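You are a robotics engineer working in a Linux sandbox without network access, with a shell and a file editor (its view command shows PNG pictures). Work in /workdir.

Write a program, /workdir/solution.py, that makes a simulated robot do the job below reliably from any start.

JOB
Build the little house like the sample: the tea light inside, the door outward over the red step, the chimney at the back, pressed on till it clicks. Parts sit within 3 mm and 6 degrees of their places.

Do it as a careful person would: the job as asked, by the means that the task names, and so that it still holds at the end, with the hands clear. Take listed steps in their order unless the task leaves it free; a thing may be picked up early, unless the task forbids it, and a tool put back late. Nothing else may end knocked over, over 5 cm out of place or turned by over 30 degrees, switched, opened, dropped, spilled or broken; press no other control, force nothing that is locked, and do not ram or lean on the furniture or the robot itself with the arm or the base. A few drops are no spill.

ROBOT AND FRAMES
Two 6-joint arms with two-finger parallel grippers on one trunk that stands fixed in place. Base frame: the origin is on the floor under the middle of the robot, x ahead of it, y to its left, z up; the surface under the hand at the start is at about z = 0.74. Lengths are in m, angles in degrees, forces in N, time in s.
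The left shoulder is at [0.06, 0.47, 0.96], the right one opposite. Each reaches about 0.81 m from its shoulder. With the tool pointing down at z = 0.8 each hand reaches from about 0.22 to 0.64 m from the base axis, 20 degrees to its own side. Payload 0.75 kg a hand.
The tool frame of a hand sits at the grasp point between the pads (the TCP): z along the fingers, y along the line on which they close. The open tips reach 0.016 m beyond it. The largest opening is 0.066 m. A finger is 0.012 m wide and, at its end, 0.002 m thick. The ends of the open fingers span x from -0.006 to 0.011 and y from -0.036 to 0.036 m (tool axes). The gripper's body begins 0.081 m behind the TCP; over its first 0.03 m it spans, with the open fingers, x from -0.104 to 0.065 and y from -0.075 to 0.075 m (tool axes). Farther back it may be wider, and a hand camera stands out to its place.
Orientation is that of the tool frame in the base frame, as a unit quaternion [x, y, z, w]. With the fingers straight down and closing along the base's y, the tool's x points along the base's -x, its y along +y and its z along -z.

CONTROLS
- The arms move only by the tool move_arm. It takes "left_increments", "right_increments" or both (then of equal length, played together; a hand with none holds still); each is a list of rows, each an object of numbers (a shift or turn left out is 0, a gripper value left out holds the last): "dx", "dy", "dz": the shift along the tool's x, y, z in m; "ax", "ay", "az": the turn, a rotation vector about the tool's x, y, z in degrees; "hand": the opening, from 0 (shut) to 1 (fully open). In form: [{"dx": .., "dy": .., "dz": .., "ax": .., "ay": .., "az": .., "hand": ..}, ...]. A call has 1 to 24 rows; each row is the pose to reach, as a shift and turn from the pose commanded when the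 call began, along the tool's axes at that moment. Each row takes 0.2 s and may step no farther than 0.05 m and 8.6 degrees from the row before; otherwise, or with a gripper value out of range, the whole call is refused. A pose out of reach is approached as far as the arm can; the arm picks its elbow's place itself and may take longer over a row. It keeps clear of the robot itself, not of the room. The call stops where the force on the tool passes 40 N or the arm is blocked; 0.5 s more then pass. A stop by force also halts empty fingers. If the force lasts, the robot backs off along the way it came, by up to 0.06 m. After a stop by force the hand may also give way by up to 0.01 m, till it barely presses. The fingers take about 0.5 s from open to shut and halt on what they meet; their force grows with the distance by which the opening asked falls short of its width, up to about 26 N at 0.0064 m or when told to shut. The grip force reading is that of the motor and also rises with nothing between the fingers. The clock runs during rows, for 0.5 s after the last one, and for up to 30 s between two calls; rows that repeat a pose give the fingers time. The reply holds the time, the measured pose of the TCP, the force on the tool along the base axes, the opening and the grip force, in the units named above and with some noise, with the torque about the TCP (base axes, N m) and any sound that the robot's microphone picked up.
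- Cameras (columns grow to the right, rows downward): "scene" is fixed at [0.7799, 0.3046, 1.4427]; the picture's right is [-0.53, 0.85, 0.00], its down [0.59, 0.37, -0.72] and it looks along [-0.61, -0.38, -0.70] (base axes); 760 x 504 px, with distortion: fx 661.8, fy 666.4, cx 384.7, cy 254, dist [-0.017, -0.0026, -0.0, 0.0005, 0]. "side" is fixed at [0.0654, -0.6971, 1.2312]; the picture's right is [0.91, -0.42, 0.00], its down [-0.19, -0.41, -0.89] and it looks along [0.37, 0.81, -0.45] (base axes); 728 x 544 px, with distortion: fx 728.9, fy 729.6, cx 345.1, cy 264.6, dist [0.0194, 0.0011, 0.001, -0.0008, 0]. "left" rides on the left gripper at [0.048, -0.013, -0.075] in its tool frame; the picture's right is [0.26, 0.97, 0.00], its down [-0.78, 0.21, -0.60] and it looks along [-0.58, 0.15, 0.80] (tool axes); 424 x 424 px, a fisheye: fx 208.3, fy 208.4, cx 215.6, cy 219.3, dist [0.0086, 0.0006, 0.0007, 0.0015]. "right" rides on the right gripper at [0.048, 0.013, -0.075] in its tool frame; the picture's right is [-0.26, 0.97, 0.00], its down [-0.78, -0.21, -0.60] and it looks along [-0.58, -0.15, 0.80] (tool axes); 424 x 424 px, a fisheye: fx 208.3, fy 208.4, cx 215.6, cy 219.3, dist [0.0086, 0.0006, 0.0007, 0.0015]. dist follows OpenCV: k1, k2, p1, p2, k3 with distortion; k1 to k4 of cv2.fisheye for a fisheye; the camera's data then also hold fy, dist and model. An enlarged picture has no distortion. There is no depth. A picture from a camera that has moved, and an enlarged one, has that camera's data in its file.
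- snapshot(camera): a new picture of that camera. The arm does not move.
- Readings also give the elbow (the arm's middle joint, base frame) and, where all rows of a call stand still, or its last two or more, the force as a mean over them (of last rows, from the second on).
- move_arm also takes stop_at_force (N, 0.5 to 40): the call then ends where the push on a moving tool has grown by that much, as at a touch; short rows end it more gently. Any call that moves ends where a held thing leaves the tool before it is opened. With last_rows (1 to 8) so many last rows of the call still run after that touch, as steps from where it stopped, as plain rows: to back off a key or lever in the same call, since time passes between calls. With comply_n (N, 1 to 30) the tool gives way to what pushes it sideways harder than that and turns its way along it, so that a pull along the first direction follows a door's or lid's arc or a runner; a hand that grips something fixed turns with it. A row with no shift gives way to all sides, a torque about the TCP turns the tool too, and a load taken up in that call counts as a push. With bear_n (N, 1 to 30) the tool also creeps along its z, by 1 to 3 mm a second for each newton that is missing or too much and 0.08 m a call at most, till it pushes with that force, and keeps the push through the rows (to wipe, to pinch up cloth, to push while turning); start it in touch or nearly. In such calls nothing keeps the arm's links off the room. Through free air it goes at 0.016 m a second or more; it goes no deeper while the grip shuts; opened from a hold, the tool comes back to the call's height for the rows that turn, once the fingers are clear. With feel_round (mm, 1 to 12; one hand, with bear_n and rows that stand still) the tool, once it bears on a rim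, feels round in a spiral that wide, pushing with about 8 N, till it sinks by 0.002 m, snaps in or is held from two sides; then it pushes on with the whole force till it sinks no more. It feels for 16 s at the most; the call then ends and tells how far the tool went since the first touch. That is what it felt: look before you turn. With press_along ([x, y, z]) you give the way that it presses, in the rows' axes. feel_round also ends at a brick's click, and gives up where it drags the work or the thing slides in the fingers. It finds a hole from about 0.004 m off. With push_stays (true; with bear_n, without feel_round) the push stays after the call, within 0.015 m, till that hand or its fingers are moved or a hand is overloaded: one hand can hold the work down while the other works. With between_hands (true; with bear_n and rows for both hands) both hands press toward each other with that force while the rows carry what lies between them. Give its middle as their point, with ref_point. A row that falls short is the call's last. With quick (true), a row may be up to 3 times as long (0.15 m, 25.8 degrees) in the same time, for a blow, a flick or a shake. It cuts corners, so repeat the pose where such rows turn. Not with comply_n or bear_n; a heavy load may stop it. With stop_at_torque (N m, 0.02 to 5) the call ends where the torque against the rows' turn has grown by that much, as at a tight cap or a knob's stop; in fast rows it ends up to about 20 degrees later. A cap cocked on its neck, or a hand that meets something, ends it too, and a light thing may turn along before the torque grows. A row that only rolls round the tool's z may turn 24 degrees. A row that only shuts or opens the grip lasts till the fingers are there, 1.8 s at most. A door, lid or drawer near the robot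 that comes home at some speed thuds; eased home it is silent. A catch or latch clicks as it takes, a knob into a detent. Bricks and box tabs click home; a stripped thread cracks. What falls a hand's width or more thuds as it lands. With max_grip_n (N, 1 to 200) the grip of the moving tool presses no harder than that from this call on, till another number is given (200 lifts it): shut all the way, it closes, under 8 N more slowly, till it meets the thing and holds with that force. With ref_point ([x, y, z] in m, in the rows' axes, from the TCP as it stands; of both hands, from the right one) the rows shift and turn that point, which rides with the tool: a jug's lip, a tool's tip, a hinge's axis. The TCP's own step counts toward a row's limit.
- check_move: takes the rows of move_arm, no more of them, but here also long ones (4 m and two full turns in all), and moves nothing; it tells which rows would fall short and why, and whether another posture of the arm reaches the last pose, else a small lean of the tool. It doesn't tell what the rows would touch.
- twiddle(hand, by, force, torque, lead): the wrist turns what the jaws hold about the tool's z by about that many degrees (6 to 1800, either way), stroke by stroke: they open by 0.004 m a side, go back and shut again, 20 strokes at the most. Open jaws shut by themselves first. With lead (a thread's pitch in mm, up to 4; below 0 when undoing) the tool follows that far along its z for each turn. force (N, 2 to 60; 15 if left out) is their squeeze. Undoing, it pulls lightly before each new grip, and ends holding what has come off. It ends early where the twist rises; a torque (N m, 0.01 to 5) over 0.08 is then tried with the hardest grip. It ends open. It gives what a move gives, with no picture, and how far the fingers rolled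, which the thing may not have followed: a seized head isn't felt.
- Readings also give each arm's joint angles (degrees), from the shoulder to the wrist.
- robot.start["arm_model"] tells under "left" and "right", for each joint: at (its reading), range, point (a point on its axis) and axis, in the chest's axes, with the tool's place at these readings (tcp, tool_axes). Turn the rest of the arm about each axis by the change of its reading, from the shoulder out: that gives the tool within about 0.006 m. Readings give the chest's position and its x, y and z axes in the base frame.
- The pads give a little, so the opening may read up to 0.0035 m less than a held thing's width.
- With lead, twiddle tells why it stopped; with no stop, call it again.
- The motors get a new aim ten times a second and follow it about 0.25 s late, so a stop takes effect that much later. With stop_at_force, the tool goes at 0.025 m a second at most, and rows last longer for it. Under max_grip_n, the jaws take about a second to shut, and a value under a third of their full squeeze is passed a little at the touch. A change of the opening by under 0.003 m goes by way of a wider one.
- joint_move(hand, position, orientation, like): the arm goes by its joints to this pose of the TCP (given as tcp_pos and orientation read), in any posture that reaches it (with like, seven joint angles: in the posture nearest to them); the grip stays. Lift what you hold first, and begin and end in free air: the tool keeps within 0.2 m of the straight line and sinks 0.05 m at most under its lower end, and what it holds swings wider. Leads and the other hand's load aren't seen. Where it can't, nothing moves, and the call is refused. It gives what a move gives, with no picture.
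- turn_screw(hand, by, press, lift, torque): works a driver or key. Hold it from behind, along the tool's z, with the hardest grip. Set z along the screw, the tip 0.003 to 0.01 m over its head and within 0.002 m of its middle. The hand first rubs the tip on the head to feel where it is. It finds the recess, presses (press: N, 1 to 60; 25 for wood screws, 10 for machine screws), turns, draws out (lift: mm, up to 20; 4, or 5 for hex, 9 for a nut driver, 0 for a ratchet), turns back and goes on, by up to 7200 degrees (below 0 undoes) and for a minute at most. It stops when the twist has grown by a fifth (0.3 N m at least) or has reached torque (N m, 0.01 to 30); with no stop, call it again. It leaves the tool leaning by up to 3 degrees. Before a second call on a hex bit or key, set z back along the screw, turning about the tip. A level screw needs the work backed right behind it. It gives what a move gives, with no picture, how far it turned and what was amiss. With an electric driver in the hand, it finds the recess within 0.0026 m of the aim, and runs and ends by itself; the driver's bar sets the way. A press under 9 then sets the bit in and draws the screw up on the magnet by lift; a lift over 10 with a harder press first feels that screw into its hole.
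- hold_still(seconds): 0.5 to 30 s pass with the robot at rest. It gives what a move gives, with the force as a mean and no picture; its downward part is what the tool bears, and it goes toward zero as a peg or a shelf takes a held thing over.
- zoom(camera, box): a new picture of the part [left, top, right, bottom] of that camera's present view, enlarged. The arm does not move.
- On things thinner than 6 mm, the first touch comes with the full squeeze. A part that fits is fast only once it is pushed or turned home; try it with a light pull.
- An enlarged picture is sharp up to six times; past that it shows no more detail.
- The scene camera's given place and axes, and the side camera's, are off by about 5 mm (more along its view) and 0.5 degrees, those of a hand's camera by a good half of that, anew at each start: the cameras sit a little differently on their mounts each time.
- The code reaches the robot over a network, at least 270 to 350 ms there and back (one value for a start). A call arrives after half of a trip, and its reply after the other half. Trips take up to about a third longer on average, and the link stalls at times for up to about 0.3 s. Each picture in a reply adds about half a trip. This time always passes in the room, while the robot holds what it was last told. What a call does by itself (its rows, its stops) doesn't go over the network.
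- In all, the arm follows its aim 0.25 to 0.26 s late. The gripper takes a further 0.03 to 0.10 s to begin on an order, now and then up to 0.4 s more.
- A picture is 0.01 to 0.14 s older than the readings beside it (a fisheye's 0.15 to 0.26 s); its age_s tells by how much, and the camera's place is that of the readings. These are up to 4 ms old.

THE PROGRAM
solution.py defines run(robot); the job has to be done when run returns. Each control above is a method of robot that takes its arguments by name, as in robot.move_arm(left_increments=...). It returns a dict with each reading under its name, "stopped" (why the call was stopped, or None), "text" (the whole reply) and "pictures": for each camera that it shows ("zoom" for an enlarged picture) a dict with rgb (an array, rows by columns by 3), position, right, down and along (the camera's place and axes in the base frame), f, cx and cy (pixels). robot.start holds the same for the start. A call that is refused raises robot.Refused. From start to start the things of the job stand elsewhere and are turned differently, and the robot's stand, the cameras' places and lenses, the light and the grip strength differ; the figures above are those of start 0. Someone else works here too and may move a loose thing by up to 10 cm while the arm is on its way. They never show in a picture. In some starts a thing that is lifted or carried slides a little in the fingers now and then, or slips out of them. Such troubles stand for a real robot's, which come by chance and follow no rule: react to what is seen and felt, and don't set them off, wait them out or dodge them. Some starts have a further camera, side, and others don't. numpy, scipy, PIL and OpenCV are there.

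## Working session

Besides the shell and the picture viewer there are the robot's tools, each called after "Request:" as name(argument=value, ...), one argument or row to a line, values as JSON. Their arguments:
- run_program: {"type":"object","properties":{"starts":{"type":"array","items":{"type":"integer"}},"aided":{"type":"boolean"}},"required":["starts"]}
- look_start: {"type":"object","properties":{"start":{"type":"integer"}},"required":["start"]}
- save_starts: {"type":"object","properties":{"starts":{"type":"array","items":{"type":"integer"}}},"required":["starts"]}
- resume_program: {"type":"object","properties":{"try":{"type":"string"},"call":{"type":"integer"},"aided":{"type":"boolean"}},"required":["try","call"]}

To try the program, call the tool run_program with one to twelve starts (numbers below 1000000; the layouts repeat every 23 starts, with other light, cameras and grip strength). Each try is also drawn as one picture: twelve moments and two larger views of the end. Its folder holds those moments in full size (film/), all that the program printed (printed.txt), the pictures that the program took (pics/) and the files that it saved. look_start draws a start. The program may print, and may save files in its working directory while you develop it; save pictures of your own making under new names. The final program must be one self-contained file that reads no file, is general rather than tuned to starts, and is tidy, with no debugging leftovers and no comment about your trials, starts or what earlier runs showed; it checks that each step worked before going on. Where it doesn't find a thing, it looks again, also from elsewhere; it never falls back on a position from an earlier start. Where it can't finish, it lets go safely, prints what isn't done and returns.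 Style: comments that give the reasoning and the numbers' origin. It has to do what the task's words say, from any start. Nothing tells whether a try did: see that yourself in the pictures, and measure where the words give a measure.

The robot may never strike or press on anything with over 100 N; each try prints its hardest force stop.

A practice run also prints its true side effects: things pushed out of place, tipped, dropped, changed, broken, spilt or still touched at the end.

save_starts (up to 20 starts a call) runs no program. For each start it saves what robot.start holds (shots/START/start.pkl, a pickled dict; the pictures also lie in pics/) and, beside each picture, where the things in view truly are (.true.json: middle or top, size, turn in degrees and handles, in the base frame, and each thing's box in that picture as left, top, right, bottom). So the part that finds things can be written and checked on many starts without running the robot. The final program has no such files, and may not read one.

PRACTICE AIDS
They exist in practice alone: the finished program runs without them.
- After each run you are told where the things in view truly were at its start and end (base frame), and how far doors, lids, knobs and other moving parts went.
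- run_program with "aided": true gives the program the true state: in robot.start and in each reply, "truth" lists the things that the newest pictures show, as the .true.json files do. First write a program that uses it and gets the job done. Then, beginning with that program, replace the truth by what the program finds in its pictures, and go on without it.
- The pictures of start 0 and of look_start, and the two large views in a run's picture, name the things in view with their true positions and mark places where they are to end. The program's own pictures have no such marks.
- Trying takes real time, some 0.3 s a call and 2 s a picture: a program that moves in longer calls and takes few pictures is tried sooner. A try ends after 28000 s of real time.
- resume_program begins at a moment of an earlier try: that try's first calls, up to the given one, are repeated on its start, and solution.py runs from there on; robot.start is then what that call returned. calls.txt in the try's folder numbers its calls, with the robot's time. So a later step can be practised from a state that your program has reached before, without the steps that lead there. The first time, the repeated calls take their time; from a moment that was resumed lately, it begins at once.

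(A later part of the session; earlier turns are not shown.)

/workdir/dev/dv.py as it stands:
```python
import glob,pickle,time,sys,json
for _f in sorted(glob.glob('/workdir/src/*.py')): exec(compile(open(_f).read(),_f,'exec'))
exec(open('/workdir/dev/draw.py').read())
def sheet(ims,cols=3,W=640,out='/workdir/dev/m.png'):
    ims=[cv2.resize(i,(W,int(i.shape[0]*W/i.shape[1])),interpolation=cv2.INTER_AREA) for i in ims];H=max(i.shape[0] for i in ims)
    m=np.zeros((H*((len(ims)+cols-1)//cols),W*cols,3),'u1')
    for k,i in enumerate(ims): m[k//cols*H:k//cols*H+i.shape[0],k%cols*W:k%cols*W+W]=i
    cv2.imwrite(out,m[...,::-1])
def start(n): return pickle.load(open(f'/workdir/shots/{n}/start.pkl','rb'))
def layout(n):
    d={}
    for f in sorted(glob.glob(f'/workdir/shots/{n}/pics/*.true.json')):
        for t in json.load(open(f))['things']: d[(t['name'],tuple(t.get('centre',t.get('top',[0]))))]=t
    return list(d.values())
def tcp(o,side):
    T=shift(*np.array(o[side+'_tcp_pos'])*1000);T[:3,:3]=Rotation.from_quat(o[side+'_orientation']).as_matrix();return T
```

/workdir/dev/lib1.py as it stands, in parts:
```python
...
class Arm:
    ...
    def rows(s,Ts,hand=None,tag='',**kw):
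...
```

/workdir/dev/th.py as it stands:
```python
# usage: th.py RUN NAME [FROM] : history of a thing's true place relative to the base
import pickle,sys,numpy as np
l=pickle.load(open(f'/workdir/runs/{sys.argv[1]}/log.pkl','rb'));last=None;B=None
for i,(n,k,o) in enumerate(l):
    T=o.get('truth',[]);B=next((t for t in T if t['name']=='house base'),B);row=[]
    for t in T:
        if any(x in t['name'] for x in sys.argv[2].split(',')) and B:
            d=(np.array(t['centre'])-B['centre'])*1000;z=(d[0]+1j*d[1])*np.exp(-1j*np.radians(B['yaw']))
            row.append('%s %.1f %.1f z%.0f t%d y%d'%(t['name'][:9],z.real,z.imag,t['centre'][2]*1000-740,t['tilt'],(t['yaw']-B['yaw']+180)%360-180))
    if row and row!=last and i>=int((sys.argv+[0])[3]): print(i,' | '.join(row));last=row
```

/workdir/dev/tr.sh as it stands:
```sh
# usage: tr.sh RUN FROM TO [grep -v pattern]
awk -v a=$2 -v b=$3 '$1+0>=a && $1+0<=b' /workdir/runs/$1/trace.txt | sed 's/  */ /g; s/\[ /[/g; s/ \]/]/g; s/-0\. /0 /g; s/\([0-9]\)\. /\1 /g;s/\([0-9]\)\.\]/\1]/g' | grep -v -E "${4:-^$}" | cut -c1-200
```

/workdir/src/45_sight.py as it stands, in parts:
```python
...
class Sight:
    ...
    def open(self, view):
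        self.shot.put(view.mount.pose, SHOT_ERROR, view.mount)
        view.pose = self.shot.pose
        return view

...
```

```bash
cd /workdir && python3 dev/th.py 028_start115 door,roof 150 | cut -c1-150 | tail -40; cat dev/trace.py | head -60
```

```text
150 door gabl 162.0 6.3 z61 t0 y-67 | house roo -112.2 144.8 z37 t0 y177
173 door gabl 164.1 7.1 z61 t0 y-67 | house roo -112.2 144.8 z37 t0 y177
209 door gabl 164.1 7.1 z61 t1 y-67 | house roo -112.2 144.8 z37 t0 y177
210 door gabl 164.2 8.0 z80 t0 y-67 | house roo -112.2 144.8 z37 t0 y177
213 door gabl 1.5 -61.6 z100 t0 y1 | house roo -112.2 144.8 z37 t0 y177
217 door gabl 4.3 -30.8 z80 t1 y0 | house roo -112.2 144.8 z37 t0 y177
218 door gabl 2.1 -32.5 z85 t0 y0 | house roo -112.2 144.8 z37 t0 y177
219 door gabl 2.3 -30.5 z85 t1 y0 | house roo -112.2 144.8 z37 t0 y177
220 door gabl -0.1 -33.2 z88 t1 y1 | house roo -112.2 144.8 z37 t0 y177
221 door gabl 0.9 -33.4 z88 t1 y0 | house roo -112.2 144.8 z37 t0 y177
222 door gabl 1.1 -32.4 z88 t1 y0 | house roo -112.2 144.8 z37 t0 y177
224 door gabl 2.2 -31.5 z78 t3 y1 | house roo -112.2 144.8 z37 t0 y177
225 door gabl 1.2 -31.4 z77 t3 y0 | house roo -112.2 144.8 z37 t0 y177
226 door gabl 0.2 -31.3 z77 t6 y0 | house roo -112.2 144.8 z37 t0 y177
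227 door gabl 0.4 -29.3 z77 t6 y1 | house roo -112.2 144.8 z37 t0 y177
229 door gabl 1.4 -29.4 z77 t6 y1 | house roo -112.2 144.8 z37 t0 y177
230 door gabl 0.6 -28.3 z76 t8 y1 | house roo -112.2 144.8 z37 t0 y177
234 door gabl -0.4 -28.2 z76 t8 y1 | house roo -113.2 144.9 z37 t0 y177
235 door gabl 3.0 -32.6 z80 t2 y0 | house roo -113.2 144.9 z37 t0 y177
236 door gabl 2.1 -32.5 z81 t2 y0 | house roo -113.2 144.9 z37 t0 y177
237 door gabl 0.1 -32.2 z90 t2 y0 | house roo -113.2 144.9 z37 t0 y177
238 door gabl 1.2 -31.4 z82 t1 y0 | house roo -113.2 144.9 z37 t0 y177
239 door gabl -0.8 -31.1 z86 t1 y0 | house roo -113.2 144.9 z37 t0 y177
242 door gabl 0.2 -31.3 z73 t1 y0 | house roo -113.2 144.9 z37 t0 y177
244 door gabl -0.8 -31.1 z71 t0 y0 | house roo -113.2 144.9 z37 t0 y177
308 door gabl -0.8 -31.1 z71 t0 y0 | house roo -114.1 146.0 z38 t0 y176
309 door gabl -0.8 -31.1 z71 t0 y0 | house roo -113.2 144.9 z59 t0 y177
312 door gabl -0.8 -31.1 z71 t0 y0 | house roo -107.0 104.8 z100 t27 y99
313 door gabl -0.8 -31.1 z71 t0 y0 | house roo -48.1 43.2 z206 t18 y39
314 door gabl -0.8 -31.1 z71 t0 y0 | house roo 1.0 -0.1 z136 t1 y0
316 door gabl -0.8 -31.1 z71 t0 y0 | house roo 1.0 -0.1 z135 t1 y0
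318 door gabl -0.8 -31.1 z71 t0 y0 | house roo -0.6 3.1 z118 t1 y0
319 door gabl -0.8 -31.1 z71 t0 y0 | house roo 1.1 0.9 z124 t0 y0
320 door gabl -0.8 -31.1 z71 t0 y1 | house roo 0.1 1.0 z124 t0 y0
323 door gabl 0.1 -32.2 z71 t0 y1 | house roo 0.0 -0.0 z116 t0 y0
361 door gabl 0.1 -32.2 z71 t0 y1 | house roo 0.1 1.0 z115 t0 y0
365 door gabl 0.2 -31.3 z71 t0 y1 | house roo -1.4 5.2 z116 t0 y1
368 door gabl 0.2 -31.3 z71 t1 y0 | house roo -0.5 4.1 z116 t0 y1
371 door gabl 0.5 -37.3 z71 t7 y0 | house roo -0.1 -1.0 z116 t0 y1
374 door gabl 0.5 -37.3 z71 t7 y0 | house roo 0.0 -0.0 z116 t0 y1
# development wrapper: logs what the program does into trace.txt and overlays into oNNN.jpg
import os as _os
_run=run;_T={'depth':0,'fits':[],'out':None,'truth':{}}
def _p(*a):
    r=_T['robot'];print('%4d %4.0f'%(len(r.log)-1,_T.get('t',0)),'  '*_T['depth'],*a,file=_T['out'],flush=True)
def _nm(x): return getattr(x,'name',None) or getattr(x,'side',None) or ('G(lean %.0f hd %.0f tip %s w%.0f)'%(180-tilt_of(x.pose),wrap(yaw_of(x.pose)+180),apply(x.pose,TIP).round(),x.width) if isinstance(x,Grasp) else 'P(%s %s)'%(_nm(x.home),x.pose[:3,3].round()) if isinstance(x,Place) else x.round(1) if isinstance(x,np.ndarray) and x.ndim==1 else ','.join(b.name for b in x) if type(x) is list and x and isinstance(x[0],Body) else '')
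def _off(p): return min((to_six(inv(q.pose)@p.pose) for q in p.seats),key=norm).round(1)
def _step(cls,n):
    f=getattr(cls,n)
    def g(s,*a,**k):
        _T['b']=s;_p(n.upper(),*[_nm(x) for x in a]);_T['depth']+=1;p=a[0].held if n=='deliver' else None
        try: r=f(s,*a,**k)
        except Trouble as e:
            if not getattr(e,'told',0): e.told=1;_p('TROUBLE',e);print('@%d'%(len(_T['robot'].log)-1),end=' ')
            raise
        finally: _T['depth']-=1
        if n=='deliver': _p('=>',p.name,_off(p))
        if n=='measure_house': _p('=>',*[_off(p) for p in s.parts if p.parent])
        if n=='survey': _p('cal',*[(x.side[0],x.joints.local) for x in s.arms])
        if n=='slide_base': _p('=>',site_of(s.base))
        if n in('hunt','find'):
            for p in (a if n=='hunt' else a[0] if len(a[0])<4 else []): _p('=>',p.name,p.middle.round(1),'tilt %.0f yaw %.0f'%(tilt_of(p.pose),yaw_of(p.pose)),_truth(p))
        return r
    setattr(cls,n,g)
def _truth(p):
    for n,k,o in _T['robot'].log[::-1][:12]:
        t=[(np.array(t['centre'])*1000,t['tilt'],t['yaw']) for t in o.get('truth',[]) if p.name in t['name']]
        if t: return 'TRUE %s tilt %s yaw %s'%min(t,key=lambda t:norm(t[0]-p.middle))
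    return ''
for _n in 'survey find hunt hunt_at inspect take pick put press release deliver slide_base recover find_door measure_house resume set_down advance leave drag'.split():
    if hasattr(Builder,_n): _step(Builder,_n)
def _wrap(cls,n,after):
    f=getattr(cls,n)
    def g(s,*a,**k):
        r=f(s,*a,**k);after(s,r,*a,**k);return r
    setattr(cls,n,g)
def _glide(s,r,pose,*a,**k):
    pt=s.held.local[:3,3] if s.held else TIP
    _p('glide',(apply(s.pose,pt)-apply(pose,pt)).round(1),'push %g'%(a[1] if len(a)>1 else k.get('push',0)),'w %.1f'%s.width,'z %.1f'%(apply(pose,pt)[2]-740))
_wrap(Arm,'glide',_glide)
_wrap(Arm,'read',lambda s,r,reply:_T.update(t=reply['time_s']))
_fi=Fit.__init__
def _fit(s,view,bodies,*a,**k):
    b=bodies[0];r0=inv(view.pose)@b.pose;_fi(s,view,bodies,*a,**k);s.moved=to_six(inv(r0)@inv(view.pose)@b.pose);_T['fits'].append(s)
Fit.__init__=_fit
def _save(view,fits,t): cv2.imwrite('o%03d.jpg'%view.call,draw(view,fits,1.5,'%d '%view.call+t)[...,::-1],[1,92])
def _match(s,r,view,*groups,**k):
    fits=_T['fits'];_T['fits']=[]
    t=['%s%s %.2f/%d %s'%(f.play.bodies[0].name,'+'*(len(f.play.bodies)>1),share(f.found),len(f.found),f.moved.round(1) if len(fits)<3 else '') for f in fits]
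    miss=[b.name for b in r if not r[b]]
    _p('see',view.cam+('*' if view.lens else ''),' | '.join(t),'MISS '+','.join(miss) if miss else '');_save(view,fits,'\n'.join(x.split('[')[0] for x in t))
_wrap(Sight,'match',_match)
def _try(s,r,views,body,*a,**k):
    fits=_T['fits'];_T['fits']=[];n=len(views);sets=[fits[i:i+n] for i in range(0,len(fits),n)];sc=[share(np.concatenate([f.found for f in x])) for x in sets]
    _p('try',views[0].cam,body.name,'%.2f'%r,to_six(body.pose).round(),np.round(sc,2) if n>1 else '',[v.call for v in views] if n>1 else '')
    for v,f in zip(views,sets[int(np.argmax(sc))]): _save(v,[f],body.name)
_wrap(Sight,'try_poses',_try)
def _pic(s,r,cam,*a,**k):
    if r: r.call=len(_T['robot'].log)-1;r.cam=cam
_wrap(Sight,'picture',_pic)
```

```bash
cd /workdir && sh dev/tr.sh 028_start115 350 420; python3 dev/th.py 028_start115 gable,roof,chim 358 | cut -c1-190 | tail -14
```

```text
 351 842 see right* sample+ 0.96/658 [0.2 -0.8 0.1 0.1 -0.1 0.1] 
 352 842 see right base+ 0.95/503 [0.2 0.5 0.4 -0.1 0 0] | chimney 0.96/51 [0.4 0.1 -0.3 0.2 -0.3 -0] 
 353 842 see scene base+ 0.85/330 [-0.3 0.4 0.2 0 0 0.1] | chimney 1.00/40 [0 -0.1 0.1 0.2 -0.2 -0.1] 
 355 850 glide [0.9 -1.4 1.1] push 0 w 16.2 z 160.0
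 356 853 glide [-1.6 -1 -2.9] push 0 w 16.2 z 160.0
 357 857 glide [1.8 -1.4 4.7] push 0 w 16.2 z 160.0
 358 860 glide [0.7 0.8 3.4] push 0 w 16.2 z 160.0
 359 860 see right base+ 0.95/535 [0.1 0 0.1 -0.1 -0.1 -0] | chimney 0.95/43 [0 0.3 -0.1 0.2 0.1 -0] 
 360 860 see scene base+ 0.81/309 [-0.2 0.3 0.2 0 0 0] | chimney 0.98/41 [0 0 -0.1 -0.2 0 -0.1] 
 362 869 glide [1.5 1.1 1] push 2 w 16.2 z 152.0
 363 869 see right base+ 0.95/492 [0.5 -0.3 0 -0.1 -0.1 0.1] | chimney 0.94/48 [0 0 0 0.1 0 -0] 
 364 869 see scene base+ 0.76/266 [-0.3 0.1 0 0 0 -0] | chimney 0.95/40 [0 0 0 0 -0.2 -0.2] 
 365 876 glide [-0.8 -0.9 -7.6] push 2 w 16.1 z 152.0
 366 876 see right base+ 0.96/451 [0.3 0 -0.4 0 -0.2 -0] | chimney 0.94/47 [0 0 0.2 -0.1 0.1 -0] 
 367 876 see scene base+ 0.69/219 [0.3 -0.3 0.4 0 -0.1 -0.1] | chimney 0.57/41 [0 0 -0.1 -0.2 0.1 -0.1] MISS chimney
 367 876 PRESS right 
 368 876 !! move_arm {'heard': 'snap'}
 368 882 glide [1 0.9 0.4] push 2.5 w 16.1 z 142.0
 368 882 RELEASE right roof
 369 882 see right base+ 0.96/506 [0 -0.4 0.2 -0.1 0 -0] 
 370 882 see scene base+ 0.83/765 [0.8 -0.4 -0.4 0 0 0] 
 371 889 glide [0.7 0.5 0.4] push 0.3 w 16.1 z 153.5
 372 889 see right base+ 0.96/512 [-0.2 0.4 0.5 0 0 0] 
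 373 889 see scene base+ 0.82/775 [0.1 -0.3 -0.1 0 0 -0] 
 375 897 glide [0.9 1.5 -0.1] push 0 w 32.2 z 172.0
 377 898 see right base+ 0.96/538 [0.2 0.6 0 -0.1 0 0.1] 
 378 898 see scene base+ 0.87/906 [-0.2 -0.8 0 0 0 -0.1] 
 378 898 => chimney [0.2 0.4 0.2 0.3 -0.6 -0.2]
 379 898 see scene* sample 0.30/449 | holder 1.00/228 | base+ 0.90/515 MISS sample
 379 898 INSPECT sample sample
 380 898 see scene sample 0.21/601 [-0.3 0.1 -0.1 0 0 -0.2] MISS sample
 383 906 see right* sample+ 0.99/274 [0.8 1.9 -0.2 0.1 -0.1 -0.1] 
 384 906 see right sample 0.84/443 [-1 0.4 0.4 0.1 0.2 0] 
 384 906 MEASURE_HOUSE
 385 906 see scene base+ 0.86/926 [-0.2 -0.5 0 0 0 -0.1] 
 388 917 see left* sample+ 0.89/711 [1.1 0.5 1 0.1 -0.3 -0] 
 389 917 see left base+ 0.92/714 [0.1 -0.2 0.5 0 0.1 -0] 
 392 928 see right* sample+ 0.86/456 | door gable 0.76/25 | door gable 0.23/13 | door gable 0.50/19 | door gable 0.12/8 | door gable 0.43/28 
 393 928 see right base+ 0.92/560 | door gable 0.60/36 | door gable 0.20/19 | door gable 0.75/28 | door gable 0.11/11 | door gable 0.42/42 
 393 928 => [0.5 0.1 0.3 -0.1 0.1 -0.2] [0.2 0 0 0.4 0 -0.1] [-0.1 -0.3 0.3 0 -0.1 0.2] [-0.1 0.2 0.1 0 0.1 -0] [0.3 -0.3 0.2 -0.3 -0.2 0.3] [0 -0.7 -0.2 0.1 0 0.6] [0 0.2 0.5 0.4 -0.7 -0.5]
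 393 928 LEAVE
358 door gabl 0.1 -32.2 z71 t0 y1 | window ga -0.1 32.2 z71 t0 y-179 | house roo 0.0 -0.0 z116 t0 y0 | chimney 0.3 27.2 z175 t0 y-164
361 door gabl 0.1 -32.2 z71 t0 y1 | window ga 0.1 33.2 z71 t1 y-179 | house roo 0.1 1.0 z115 t0 y0 | chimney 0.3 27.2 z165 t0 y-164
362 door gabl 0.1 -32.2 z71 t0 y1 | window ga 0.1 33.2 z71 t1 y-179 | house roo 0.1 1.0 z115 t0 y0 | chimney 0.2 26.2 z165 t0 y-164
364 door gabl 0.1 -32.2 z71 t0 y1 | window ga 0.1 33.2 z71 t1 y-179 | house roo 0.1 1.0 z115 t0 y0 | chimney 0.3 27.2 z165 t0 y-164
365 door gabl 0.2 -31.3 z71 t0 y1 | window ga -1.8 34.5 z71 t3 y-179 | house roo -1.4 5.2 z116 t0 y1 | chimney -2.1 32.5 z157 t1 y-164
368 door gabl 0.2 -31.3 z71 t1 y0 | window ga -0.8 34.4 z71 t2 y-179 | house roo -0.5 4.1 z116 t0 y1 | chimney -1.1 32.4 z154 t0 y-163
371 door gabl 0.5 -37.3 z71 t7 y0 | window ga -1.1 32.4 z71 t0 y-179 | house roo -0.1 -1.0 z116 t0 y1 | chimney -0.7 27.3 z154 t0 y-163
374 door gabl 0.5 -37.3 z71 t7 y0 | window ga -1.1 32.4 z71 t0 y-179 | house roo 0.0 -0.0 z116 t0 y1 | chimney -0.7 27.3 z154 t0 y-163
```

```bash
cd /workdir && cat src/40_arm*
```

```text
# ----------------------------------------------------------------------------------------------
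# The arms.
# ----------------------------------------------------------------------------------------------

DOWN = turn("y", 180)                           # fingers down, closing along y
UPPER_ARM, UPPER_ARM_BEND = 305.85, 11.227      # link sizes, from the robot's arm model
FOREARM, HAND = 300.0, 199.8
OPENING = 66.0
PADS_GIVE = 3.5         # the opening reads up to this much less than a held thing's width
FULL_GRIP = 200.0       # this number lifts the limit on the grip's force
# Friction holds each joint until its aim leads by about this much (measured by slow sweeps).
FRICTION = np.array([0.24, 0.65, 0.48, 0.13, 0.10, 0.40])
SHAKE = FRICTION * (2.6, -2.8, 2.7, 3.3, 3.3, 2.2)     # the motors' lag passes on about a third of it
STIFFNESS = np.array([1.0, 3.8, 3.8, 1.3, 0.65, 0.25])  # N m a degree, from pressing on the work
LONGEST_SPAN = 598.0    # from shoulder to wrist, with the elbow still bent by 18 degrees
MARGIN_SPARE = 11.0     # plans keep this many degrees more off the joints' limits than moves must
JOINT_ERROR = np.array([1.0, 1.0, 1.0, 2.2, 2.2, 2.2])  # adds up to the 2 to 6 degrees told of the hand
# What fixed offsets of the joints leave unexplained of the hand's true pose; it goes with posture.
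POSTURE_ERROR = np.array([0.8, 0.8, 0.8, 0.35, 0.35, 0.35])


class Joints(Node):
    """An arm's chain of joints. Here `local` and the error are the offsets of their readings."""

    def __init__(self, world, side):
        super().__init__(world, local=np.zeros(6), spread=JOINT_ERROR)
        self.sign = -1 if side == "left" else 1
        self.shoulder = np.array([60.0, -470.0 * self.sign, 960.0])
        self.readings = np.zeros(6)

    def elbow(self, joints):
        """The forearm's frame: at the elbow, with z towards the wrist."""
        return (shift(*self.shoulder) @ turn("z", self.sign * joints[0]) @ turn("y", joints[1] + UPPER_ARM_BEND)
                @ shift(z=UPPER_ARM) @ turn("y", joints[2] - UPPER_ARM_BEND))

    def forward(self, joints):
        return (self.elbow(joints) @ shift(z=FOREARM) @ turn("z", self.sign * joints[3]) @ turn("y", joints[4])
                @ turn("z", self.sign * joints[5]) @ shift(z=HAND))

    def inverse(self, pose):
        """Joint angles (elbow up) for a pose or an array of poses; a straight arm if too far."""
        wrist = pose[..., :3, 3] - HAND * pose[..., :3, 2] - self.shoulder
        x, y, z = np.moveaxis(wrist, -1, 0)
        span = np.clip(norm(wrist, axis=-1), 50, UPPER_ARM + FOREARM - 0.01)
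        waist = np.arctan2(y, x)
        upper = np.arctan2(np.hypot(x, y), z) - np.arccos(
            (UPPER_ARM ** 2 + span ** 2 - FOREARM ** 2) / (2 * UPPER_ARM * span))
        bend = np.arccos((span ** 2 - UPPER_ARM ** 2 - FOREARM ** 2) / (2 * UPPER_ARM * FOREARM))
        cw, sw, cf, sf = np.cos(waist), np.sin(waist), np.cos(upper + bend), np.sin(upper + bend)
        forearm = np.array([[cw * cf, sw * cf, -sf], [-sw, cw, 0 * cw], [cw * sf, sw * sf, cf]])
        m = np.moveaxis(forearm, (0, 1), (-2, -1)) @ pose[..., :3, :3]
        angles = np.stack([self.sign * waist, upper, bend, self.sign * np.arctan2(m[..., 1, 2], m[..., 0, 2]),
                           np.arccos(np.clip(m[..., 2, 2], -1, 1)),
                           self.sign * np.arctan2(m[..., 2, 1], -m[..., 2, 0])], -1)
        return np.degrees(angles) + (0, -UPPER_ARM_BEND, UPPER_ARM_BEND, 0, 0, 0)

    def jacobian(self, joints):
        """The tool's motion in its own frame for one degree of each joint."""
        back = inv(self.forward(joints))
        return np.transpose([to_six(back @ self.forward(joints + 0.01 * e)) for e in np.eye(6)]) / 0.01

    @property
    def pose(self):
        return self.forward(self.readings + self.local)

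    def own_rates(self):
        return self.jacobian(self.readings + self.local)

    def nudge(self, error):
        self.local = self.local + error


class Trouble(Exception):
    """A step did not work out as planned. The job is given up if that recurs more often than `patience`."""
    patience = 3


class Missing(Trouble):
    """A thing was not found, although it was sought all round."""
    patience = 1


class Link:
    """The calls to the robot. Sounds are collected, whichever reply tells of them."""

    def __init__(self, robot):
        self.robot, self.start, self.heard = robot, robot.start, ""

    def call(self, control, **arguments):
        try:
            reply = getattr(self.robot, control)(**arguments)
        except self.robot.Refused as refusal:
            raise Trouble(f"{control} was refused: {refusal}") from refusal
        self.heard += str(reply.get("heard") or "")
        return reply


class Arm(Node):
    """One arm. Poses are true poses of the tool; joint angles are as the motors read them."""

    def __init__(self, link, world, side):
        self.link, self.side, self.joints = link, side, Joints(world, side)
        super().__init__(world, self.joints, spread=POSTURE_ERROR)
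        self.fingers = [Body(world, "finger", shape, self) for shape in FINGERS]
        self.palm, self.forearm = Body(world, "hand", PALM, self), Body(world, "forearm", LIMB, self)
        self.held, self.grasp, self.pinching = None, None, False
        self.read(link.start)
        self.start_afresh()
        mount = inv(self.pose) @ View(link.start["pictures"][side]).stated_pose
        self.eye = Node(world, self, mount, (2.2, 2.2, 4.0, 0.3, 0.3, 0.3))

    def start_afresh(self):
        """Rows count from the commanded pose, which no reply tells: `aim` is the estimate of it."""
        self.goal = self.joints.readings
        self.aim, self.aim_is_rough = self.joints.forward(self.goal - self.sag(self.goal)), True
        self.lead = np.zeros(6)     # how far the joints' aims run ahead of their goals

    def forward(self, joints):
        return self.joints.forward(joints + self.joints.local) @ self.local

    def inverse(self, pose):
        return self.joints.inverse(pose @ inv(self.local)) - self.joints.local

    @property
    def goal_pose(self):
        return self.forward(self.goal)

    def margin(self, pose):
        """Degrees left to the nearest joint limit, straight elbow or straight wrist."""
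        joints = self.inverse(pose)
        low, high = (-60, -60, 36, -165, 15, -168), (110, 75, 150, 165, 120, 168)
        return np.minimum(joints - low, high - joints).min(-1)

    @staticmethod
    def sag(joints):
        """How far gravity bends shoulder and elbow beyond their aims (fitted to readings)."""
        upper, fore = np.sin(np.radians([joints[1] + UPPER_ARM_BEND, joints[1] + joints[2]]))
        return np.array([0, 0.71 * upper + 0.33 * fore, 0.77 * fore, 0, 0, 0])

    def read(self, reply):
        """Takes the joint angles, sharpened by the TCP's position, which is read more finely."""
        joints = np.delete(reply[self.side + "_joint angles"], 2)
        pose = self.joints.forward(joints)
        rates = self.joints.jacobian(joints)[:3]
        missing = apply(inv(pose), np.array(reply[self.side + "_tcp_pos"]) * 1000)
        joints = joints + rates.T @ np.linalg.solve(rates @ rates.T + 6 * np.eye(3), missing)
        keep = np.exp(-norm(joints - self.joints.readings) / 60)
        self.local = from_six(keep * to_six(self.local))
        self.loosen(POSTURE_ERROR * np.sqrt(1 - keep ** 2), keep=keep)
        self.joints.readings = joints
        self.width = reply[self.side + "_grip_width"] * 1000
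        for finger, side in zip(self.fingers, (-1, 1)):
            finger.local = shift(y=side * self.width / 2)
        self.forearm.local = inv(pose) @ self.joints.elbow(joints)

    def send(self, aims, width=None, **options):
        """Plays joint aims, each in one row if the limits on a row's step allow."""
        poses = [self.aim]
        for joints in aims:
            poses += stages(poses[-1], self.joints.forward(joints - self.sag(joints)), 46, 8.2)
        for first in range(1, len(poses), 24):
            batch = poses[first:first + 24]
            steps = [to_six(inv(self.aim) @ pose) / (1e3, 1e3, 1e3, 1, 1, 1) for pose in batch]
            rows = [dict(zip(("dx", "dy", "dz", "ax", "ay", "az"), step.tolist())) for step in steps]
            if width is not None:
                rows[0]["hand"] = float(np.clip(width / OPENING, 0, 1))
            reply = self.link.call("move_arm", **{self.side + "_increments": rows}, **options)
            self.read(reply)
            self.aim = batch[-1]
            stopped = reply["stopped"] or "fell short" * ("out of reach" in reply["text"])
            if stopped:
                self.start_afresh()
            if self.held and (self.width < min(self.grasp.width - PADS_GIVE, 0.7 * self.grasp.width)
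                              or "left the tool" in stopped):
                lost, self.held = self.held, None
                lost.lose()
                raise Trouble(f"the {lost.name} slipped out of the fingers")
            if stopped:
                raise Trouble(f"the {self.side} arm was stopped on its way")

    def follow(self, goals):
        """Goes through joint goals, each joint's aim leading by its friction in the way it turns."""
        aims = []
        for goal in goals:
            self.lead = np.clip(self.lead + 6 * (goal - self.goal), -FRICTION, FRICTION)
            self.goal = goal
            aims.append(goal + self.lead)
        self.send(aims)

    def overreach(self, pose):
        """How far, and which way, the wrist would be beyond the arm's reach at this pose."""
        out = apply(pose, (0, 0, -HAND)) - self.joints.shoulder
        return unit(out) * max(norm(out) - LONGEST_SPAN, 0)

    def within_reach(self, pose):
        """The pose, unless it is too far. Then the hand leans by up to 3 degrees about the foot of
        what it holds, which the slots' play allows, and for the rest it comes nearer."""
        foot = apply(pose, self.held.local[:3, 3] if self.held else TIP)
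        lever = apply(pose, (0, 0, -HAND)) - foot
        lean = np.clip(np.degrees(np.cross(self.overreach(pose), lever) / (lever @ lever)), -3, 3)
        pose = from_six(np.r_[foot, lean]) @ shift(*-foot) @ pose
        return shift(*-self.overreach(pose)) @ pose

    def line(self, start, end, step):
        """Joint goals along a straight line, at most `step` mm and 6 degrees apart."""
        return [self.inverse(self.within_reach(pose)) for pose in stages(start, end, step, 6)]

    def swing(self, start, end, step):
        """Joint goals from one set of angles to another, at most `step` mm and 7 degrees apart."""
        poses = [self.forward(q) for q in np.linspace(start, end, 9)]
        sixes = np.array([to_six(inv(a) @ b) for a, b in zip(poses, poses[1:])])
        count = int(8 * max(norm(sixes[:, :3], axis=1).max() / step, norm(sixes[:, 3:], axis=1).max() / 7)) + 1
        return list(np.linspace(start, end, count + 1)[1:])

    def move(self, pose, step=15.0):
        goals = self.line(self.goal_pose, pose, step)
        self.follow(goals + goals[-1:])

    def glide(self, pose, step=1.5, push=0.0):
        """A slow move with shaking aims. The shake hardly moves the joints, but it frees them from
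        friction, and as it fades they come to rest close to their goals.

        At the end the fingertips push straight down with `push` N. Just aiming lower would also
        shove the work sideways, as the joints are not equally soft."""
        sunk = min((self.pose - self.goal_pose)[2, 3], 0) if push else 0    # a push must not begin by lifting
        goals = self.line(shift(z=sunk) @ self.goal_pose, pose, step)
        self.goal = goals[-1]
        levers = np.degrees(pose[2, :3] @ self.joints.jacobian(self.goal)[:3]) / 1000
        self.lead = -push * levers / STIFFNESS
        if push:
            goals += list(np.linspace(self.goal, self.goal + self.lead, 6)[1:])
        sizes = [1.0] * len(goals) + [*np.linspace(1, 0.35, 11), 0.0]
        goals += goals[-1:] * 12
        self.send([goal + SHAKE * (-1) ** i * size for i, (goal, size) in enumerate(zip(goals, sizes))])

    def settle(self, pose, gain):
        """Glides to a pose in free air. Where the hand comes to rest tells how far off `aim` is."""
        self.glide(pose, 4.0)
        miss = inv(self.joints.forward(self.goal)) @ self.joints.forward(self.joints.readings)
        self.aim = self.aim @ from_six(gain * to_six(miss))

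    def find_aim(self):
        if self.aim_is_rough:
            for gain in (1.0, 0.5):
                self.settle(self.goal_pose, gain)
            self.aim_is_rough = False

    def steer(self, pose, tolerance, point=TIP, tries=4):
        """Comes to rest in free air with a point of the tool's frame on its goal."""
        if norm(self.overreach(pose)) > 14 or self.margin(self.within_reach(pose)) < -MARGIN_SPARE:
            raise Trouble(f"the {self.side} arm does not reach there")
        if norm((pose - self.goal_pose)[:3, 3]) > 8:
            self.move(pose, 8.0)
        misses = []
        for gain in (0.5, 0.35, 0.3, 0.25)[:tries]:
            self.settle(pose, gain)
            misses.append(apply(self.pose, point) - apply(self.goal_pose, point))
            if norm(misses[-1] * (1, 1, 0.4)) < tolerance:
                return
            # Friction leaves the hand now on one side, now on the other. What blocks it leaves it
            # always on the same side, and never too low.
            if norm(np.maximum(sum(misses[1:]), (-np.inf, -np.inf, 0))) > 10:
                self.aim_is_rough = True
                raise Trouble(f"something is in the way of the {self.side} hand")

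    def grip(self, width, force=FULL_GRIP):
        self.pinching = not width
        self.send([self.goal + self.lead] * (2 if width else 5), width, max_grip_n=force)

    def relax(self):
        """Takes the aims back to where the joints are, so that nothing springs on letting go."""
        self.glide(self.pose, 5.0)
```

```bash
cd /workdir && cat > dev/roofdrag.py <<'E'
import pickle,sys,glob,numpy as np
for d in sorted(glob.glob('/workdir/runs/02[4-9]_*')+glob.glob('/workdir/runs/03*')):
    if len(sys.argv)>1 and d.split('/')[-1]<sys.argv[1]: continue
    try: l=pickle.load(open(d+'/log.pkl','rb'))
    except Exception: continue
    B=None;rows=[];S={}
    for i,(n,k,o) in enumerate(l):
        for t in o.get('truth',[]): S[t['name']]=t
        if not all(any(x in n for n in S) for x in('house base','house roof','chimney','door gable','window gable')): continue
        B=S['house base']
        def rel(x):
            t=next(t for n,t in S.items() if x in n and 'sample' not in n);dd=(np.array(t['centre'])-B['centre'])*1000;z=(dd[0]+1j*dd[1])*np.exp(-1j*np.radians(B['yaw']));return z.real,z.imag,t['centre'][2]*1000-740,t['tilt']
        r=rel('house roof')
        if abs(r[0])<4 and abs(r[1])<15 and r[2]<117.5 and r[2]>112: 
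            row=(round(r[1]),round(rel('door gable')[1]),round(rel('window gable')[1]))
            if not rows or max(abs(a-b) for a,b in zip(row,rows[-1][1]))>=2: rows.append((i,row))
            last=row
    if rows: print(d.split('/')[-1],' '.join('%d:%d/%d/%d'%(i,*r) for i,r in rows),'end',last)
E
python3 dev/roofdrag.py 025
```

```text
025_start66 474:0/-32/33 510:-2/-33/32 end (-2, -34, 32)
025_start75 339:2/-32/32 344:0/-32/32 354:2/-32/33 359:0/-32/32 394:2/-32/32 430:-1/-33/32 end (-1, -33, 32)
025_start77 314:1/-31/32 354:3/-31/33 394:0/-32/32 end (0, -32, 32)
025_start78 498:-1/-32/32 513:1/-31/33 556:3/-32/33 560:5/-31/35 603:2/-32/33 604:-2/-32/32 615:0/-32/32 end (0, -32, 32)
025_start79 356:1/-32/32 391:-1/-33/32 end (0, -33, 31)
025_start80 354:0/-33/32 401:2/-32/33 451:0/-31/33 end (0, -31, 33)
025_start83 406:1/-31/33 449:0/-31/31 end (0, -31, 32)
025_start84 397:1/-31/33 end (1, -31, 32)
025_start86 435:0/-32/32 472:-2/-33/32 473:-4/-34/32 524:-1/-32/32 530:1/-32/32 end (1, -32, 32)
025_start87 467:1/-32/33 472:3/-32/33 476:1/-32/32 484:-2/-33/32 539:-4/-34/33 582:-1/-37/32 699:0/-32/33 end (0, -32, 33)
025_start92 340:0/-32/32 392:-2/-33/32 end (-1, -33, 32)
025_start93 570:-2/-32/32 578:0/-32/32 622:3/-32/33 665:0/-32/32 end (1, -32, 32)
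026_start100 363:-2/-38/32 369:0/-38/32 end (0, -38, 32)
026_start101 416:0/-32/32 end (0, -32, 32)
026_start102 387:0/-32/32 393:2/-32/33 433:4/-31/34 434:2/-31/33 438:1/-33/33 442:0/-33/31 end (0, -33, 31)
026_start95 290:-3/-33/32 291:-1/-32/31 337:1/-32/33 end (0, -32, 32)
026_start96 437:1/-32/32 482:-1/-32/33 end (0, -32, 32)
026_start97 328:0/-31/32 414:3/-31/34 428:1/-32/32 end (1, -32, 32)
026_start98 330:2/-32/33 336:-1/-33/31 378:1/-33/33 end (0, -33, 32)
026_start99 332:1/-32/32 end (1, -32, 32)
027_start103 327:2/-31/39 333:-1/-32/32 339:1/-32/32 400:-2/-33/32 410:0/-32/32 end (0, -32, 32)
027_start104 372:0/-32/32 430:-3/-33/33 434:-1/-33/31 end (-1, -33, 31)
027_start105 840:1/-32/32 882:-1/-32/32 883:1/-31/32 end (0, -31, 32)
027_start106 312:-2/-32/31 313:-1/-32/33 356:1/-32/32 end (0, -32, 32)
027_start107 301:0/-38/32 338:2/-36/33 339:1/-38/32 343:3/-38/33 352:1/-36/32 356:-1/-37/32 464:2/-33/33 469:0/-31/32 end (1, -31, 32)
027_start108 309:0/-33/32 end (-1, -33, 32)
027_start109 333:0/-32/32 368:-2/-33/32 379:1/-32/32 end (1, -32, 32)
027_start110 388:2/-32/33 398:-1/-32/32 end (0, -32, 33)
027_start94 462:-1/-32/32 506:1/-32/33 514:3/-33/33 519:0/-32/32 end (0, -32, 32)
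028_start105 456:1/-32/31 end (0, -32, 32)
028_start111 273:0/-32/32 310:-3/-33/31 313:-1/-32/32 end (0, -32, 32)
028_start112 308:-1/-33/31 342:-3/-34/31 350:-1/-33/32 end (0, -33, 31)
028_start113 240:-2/-33/31 246:0/-32/32 282:-3/-33/31 285:0/-32/32 end (0, -32, 32)
028_start114 316:0/-31/32 351:-2/-32/32 359:0/-31/32 end (0, -31, 32)
028_start115 323:0/-32/32 365:5/-31/34 371:-1/-37/32 end (0, -37, 32)
028_start116 325:1/-31/32 367:-1/-32/31 end (-1, -32, 32)
028_start117 349:0/-32/32 383:-2/-32/32 386:0/-31/34 end (0, -31, 34)
028_start118 337:1/-32/32 379:3/-32/33 388:1/-32/32 end (1, -32, 32)
028_start119 313:0/-32/32 345:-2/-33/32 352:0/-33/32 end (0, -33, 32)
028_start120 321:-1/-32/32 335:3/-32/33 342:1/-32/32 387:3/-31/33 391:0/-32/33 end (0, -32, 32)
028_start121 288:1/-31/33 330:-1/-32/32 end (-1, -32, 32)
```

```bash
cd /workdir && cat dev/pics.py | head -30; python3 dev/pics.py 2 600 028_start115:377,385,389,393; cat dev/rec.py; cat dev/mkreplay.py
```

```text
# usage: pics.py COLS W RUN:call,call ... : raw pictures of a run in dev/m.png
exec(open('/workdir/dev/dv.py').read())
ims=[]
for a in sys.argv[3:]:
    r,cs=a.split(':');l=pickle.load(open(f'/workdir/runs/{r}/log.pkl','rb'))
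    for c in cs.split(','):
        im=np.array(list(l[int(c)][2]['pictures'].values())[0]['rgb']).copy();cv2.putText(im,c,(5,25),0,.9,(255,0,255),2);ims.append(im)
sheet(ims,int(sys.argv[1]),int(sys.argv[2]))
import pickle as _pk, time as _tm, traceback as _tb
class Rec:
    """Records every call."""
    def __init__(s,r): s._r=r;s.start=r.start;s.Refused=r.Refused;s.log=[('start',{},r.start)];s.last=r.start
    def __getattr__(s,n):
        def f(**k):
            o=getattr(s._r,n)(**k);s.log.append((n,k,s.slim(o)));s.last=o
            extra={a:b for a,b in o.items() if not a.startswith(('left','right','chest','text','pictures','truth','time_s','taken','stopped in')) and 'times;' not in a and b is not None}
            if extra: (_p if '_p' in globals() else print)('!!',n,extra)
            return o
        return f
    def note(s,**k): s.log[-1][1].update({'_'+a:b for a,b in k.items()})
    def slim(s,o):
        if not o.get('pictures'): return o
        _pk.dump(o['pictures'],open('p%04d.tmp'%len(s.log),'wb'));return {**o,'pictures':'p%04d.tmp'%len(s.log)}
    def full(s,o): return {**o,'pictures':_pk.load(open(o['pictures'],'rb'))} if isinstance(o.get('pictures'),str) else o
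    def save(s):
        import glob,os
        _pk.dump([(n,k,s.full(o) if n in('zoom','snapshot') else o) for n,k,o in s.log],open('log.pkl','wb'))
        for f in glob.glob('p*.tmp'): os.remove(f)
import pickle,sys
run,a,b,grip=sys.argv[1],int(sys.argv[2]),int(sys.argv[3]),eval(sys.argv[4])
l=pickle.load(open(f'/workdir/runs/{run}/log.pkl','rb'))
C=[(n,k) for n,k,o in l[a+1:b+1]];side=[x for x in C[0][1] if 'incr' in x][0].split('_')[0]
C[0][1][side+'_increments'][0]['hand']=grip.pop('w',0)/66;C[0][1].update(grip);C[0][1][side+'_increments']+=C[0][1][side+'_increments'][-1:]*4
open('/workdir/solution.py','w').write(f'''C={C!r}
def run(robot):
    for n,k in C:
        o=getattr(robot,n)(**k);print(o['time_s'],o['{side}_grip_width'],o['{side}_grasp_force'],o['{side}_tcp_pos'],o['stopped'],o.get('heard'))
''')
```

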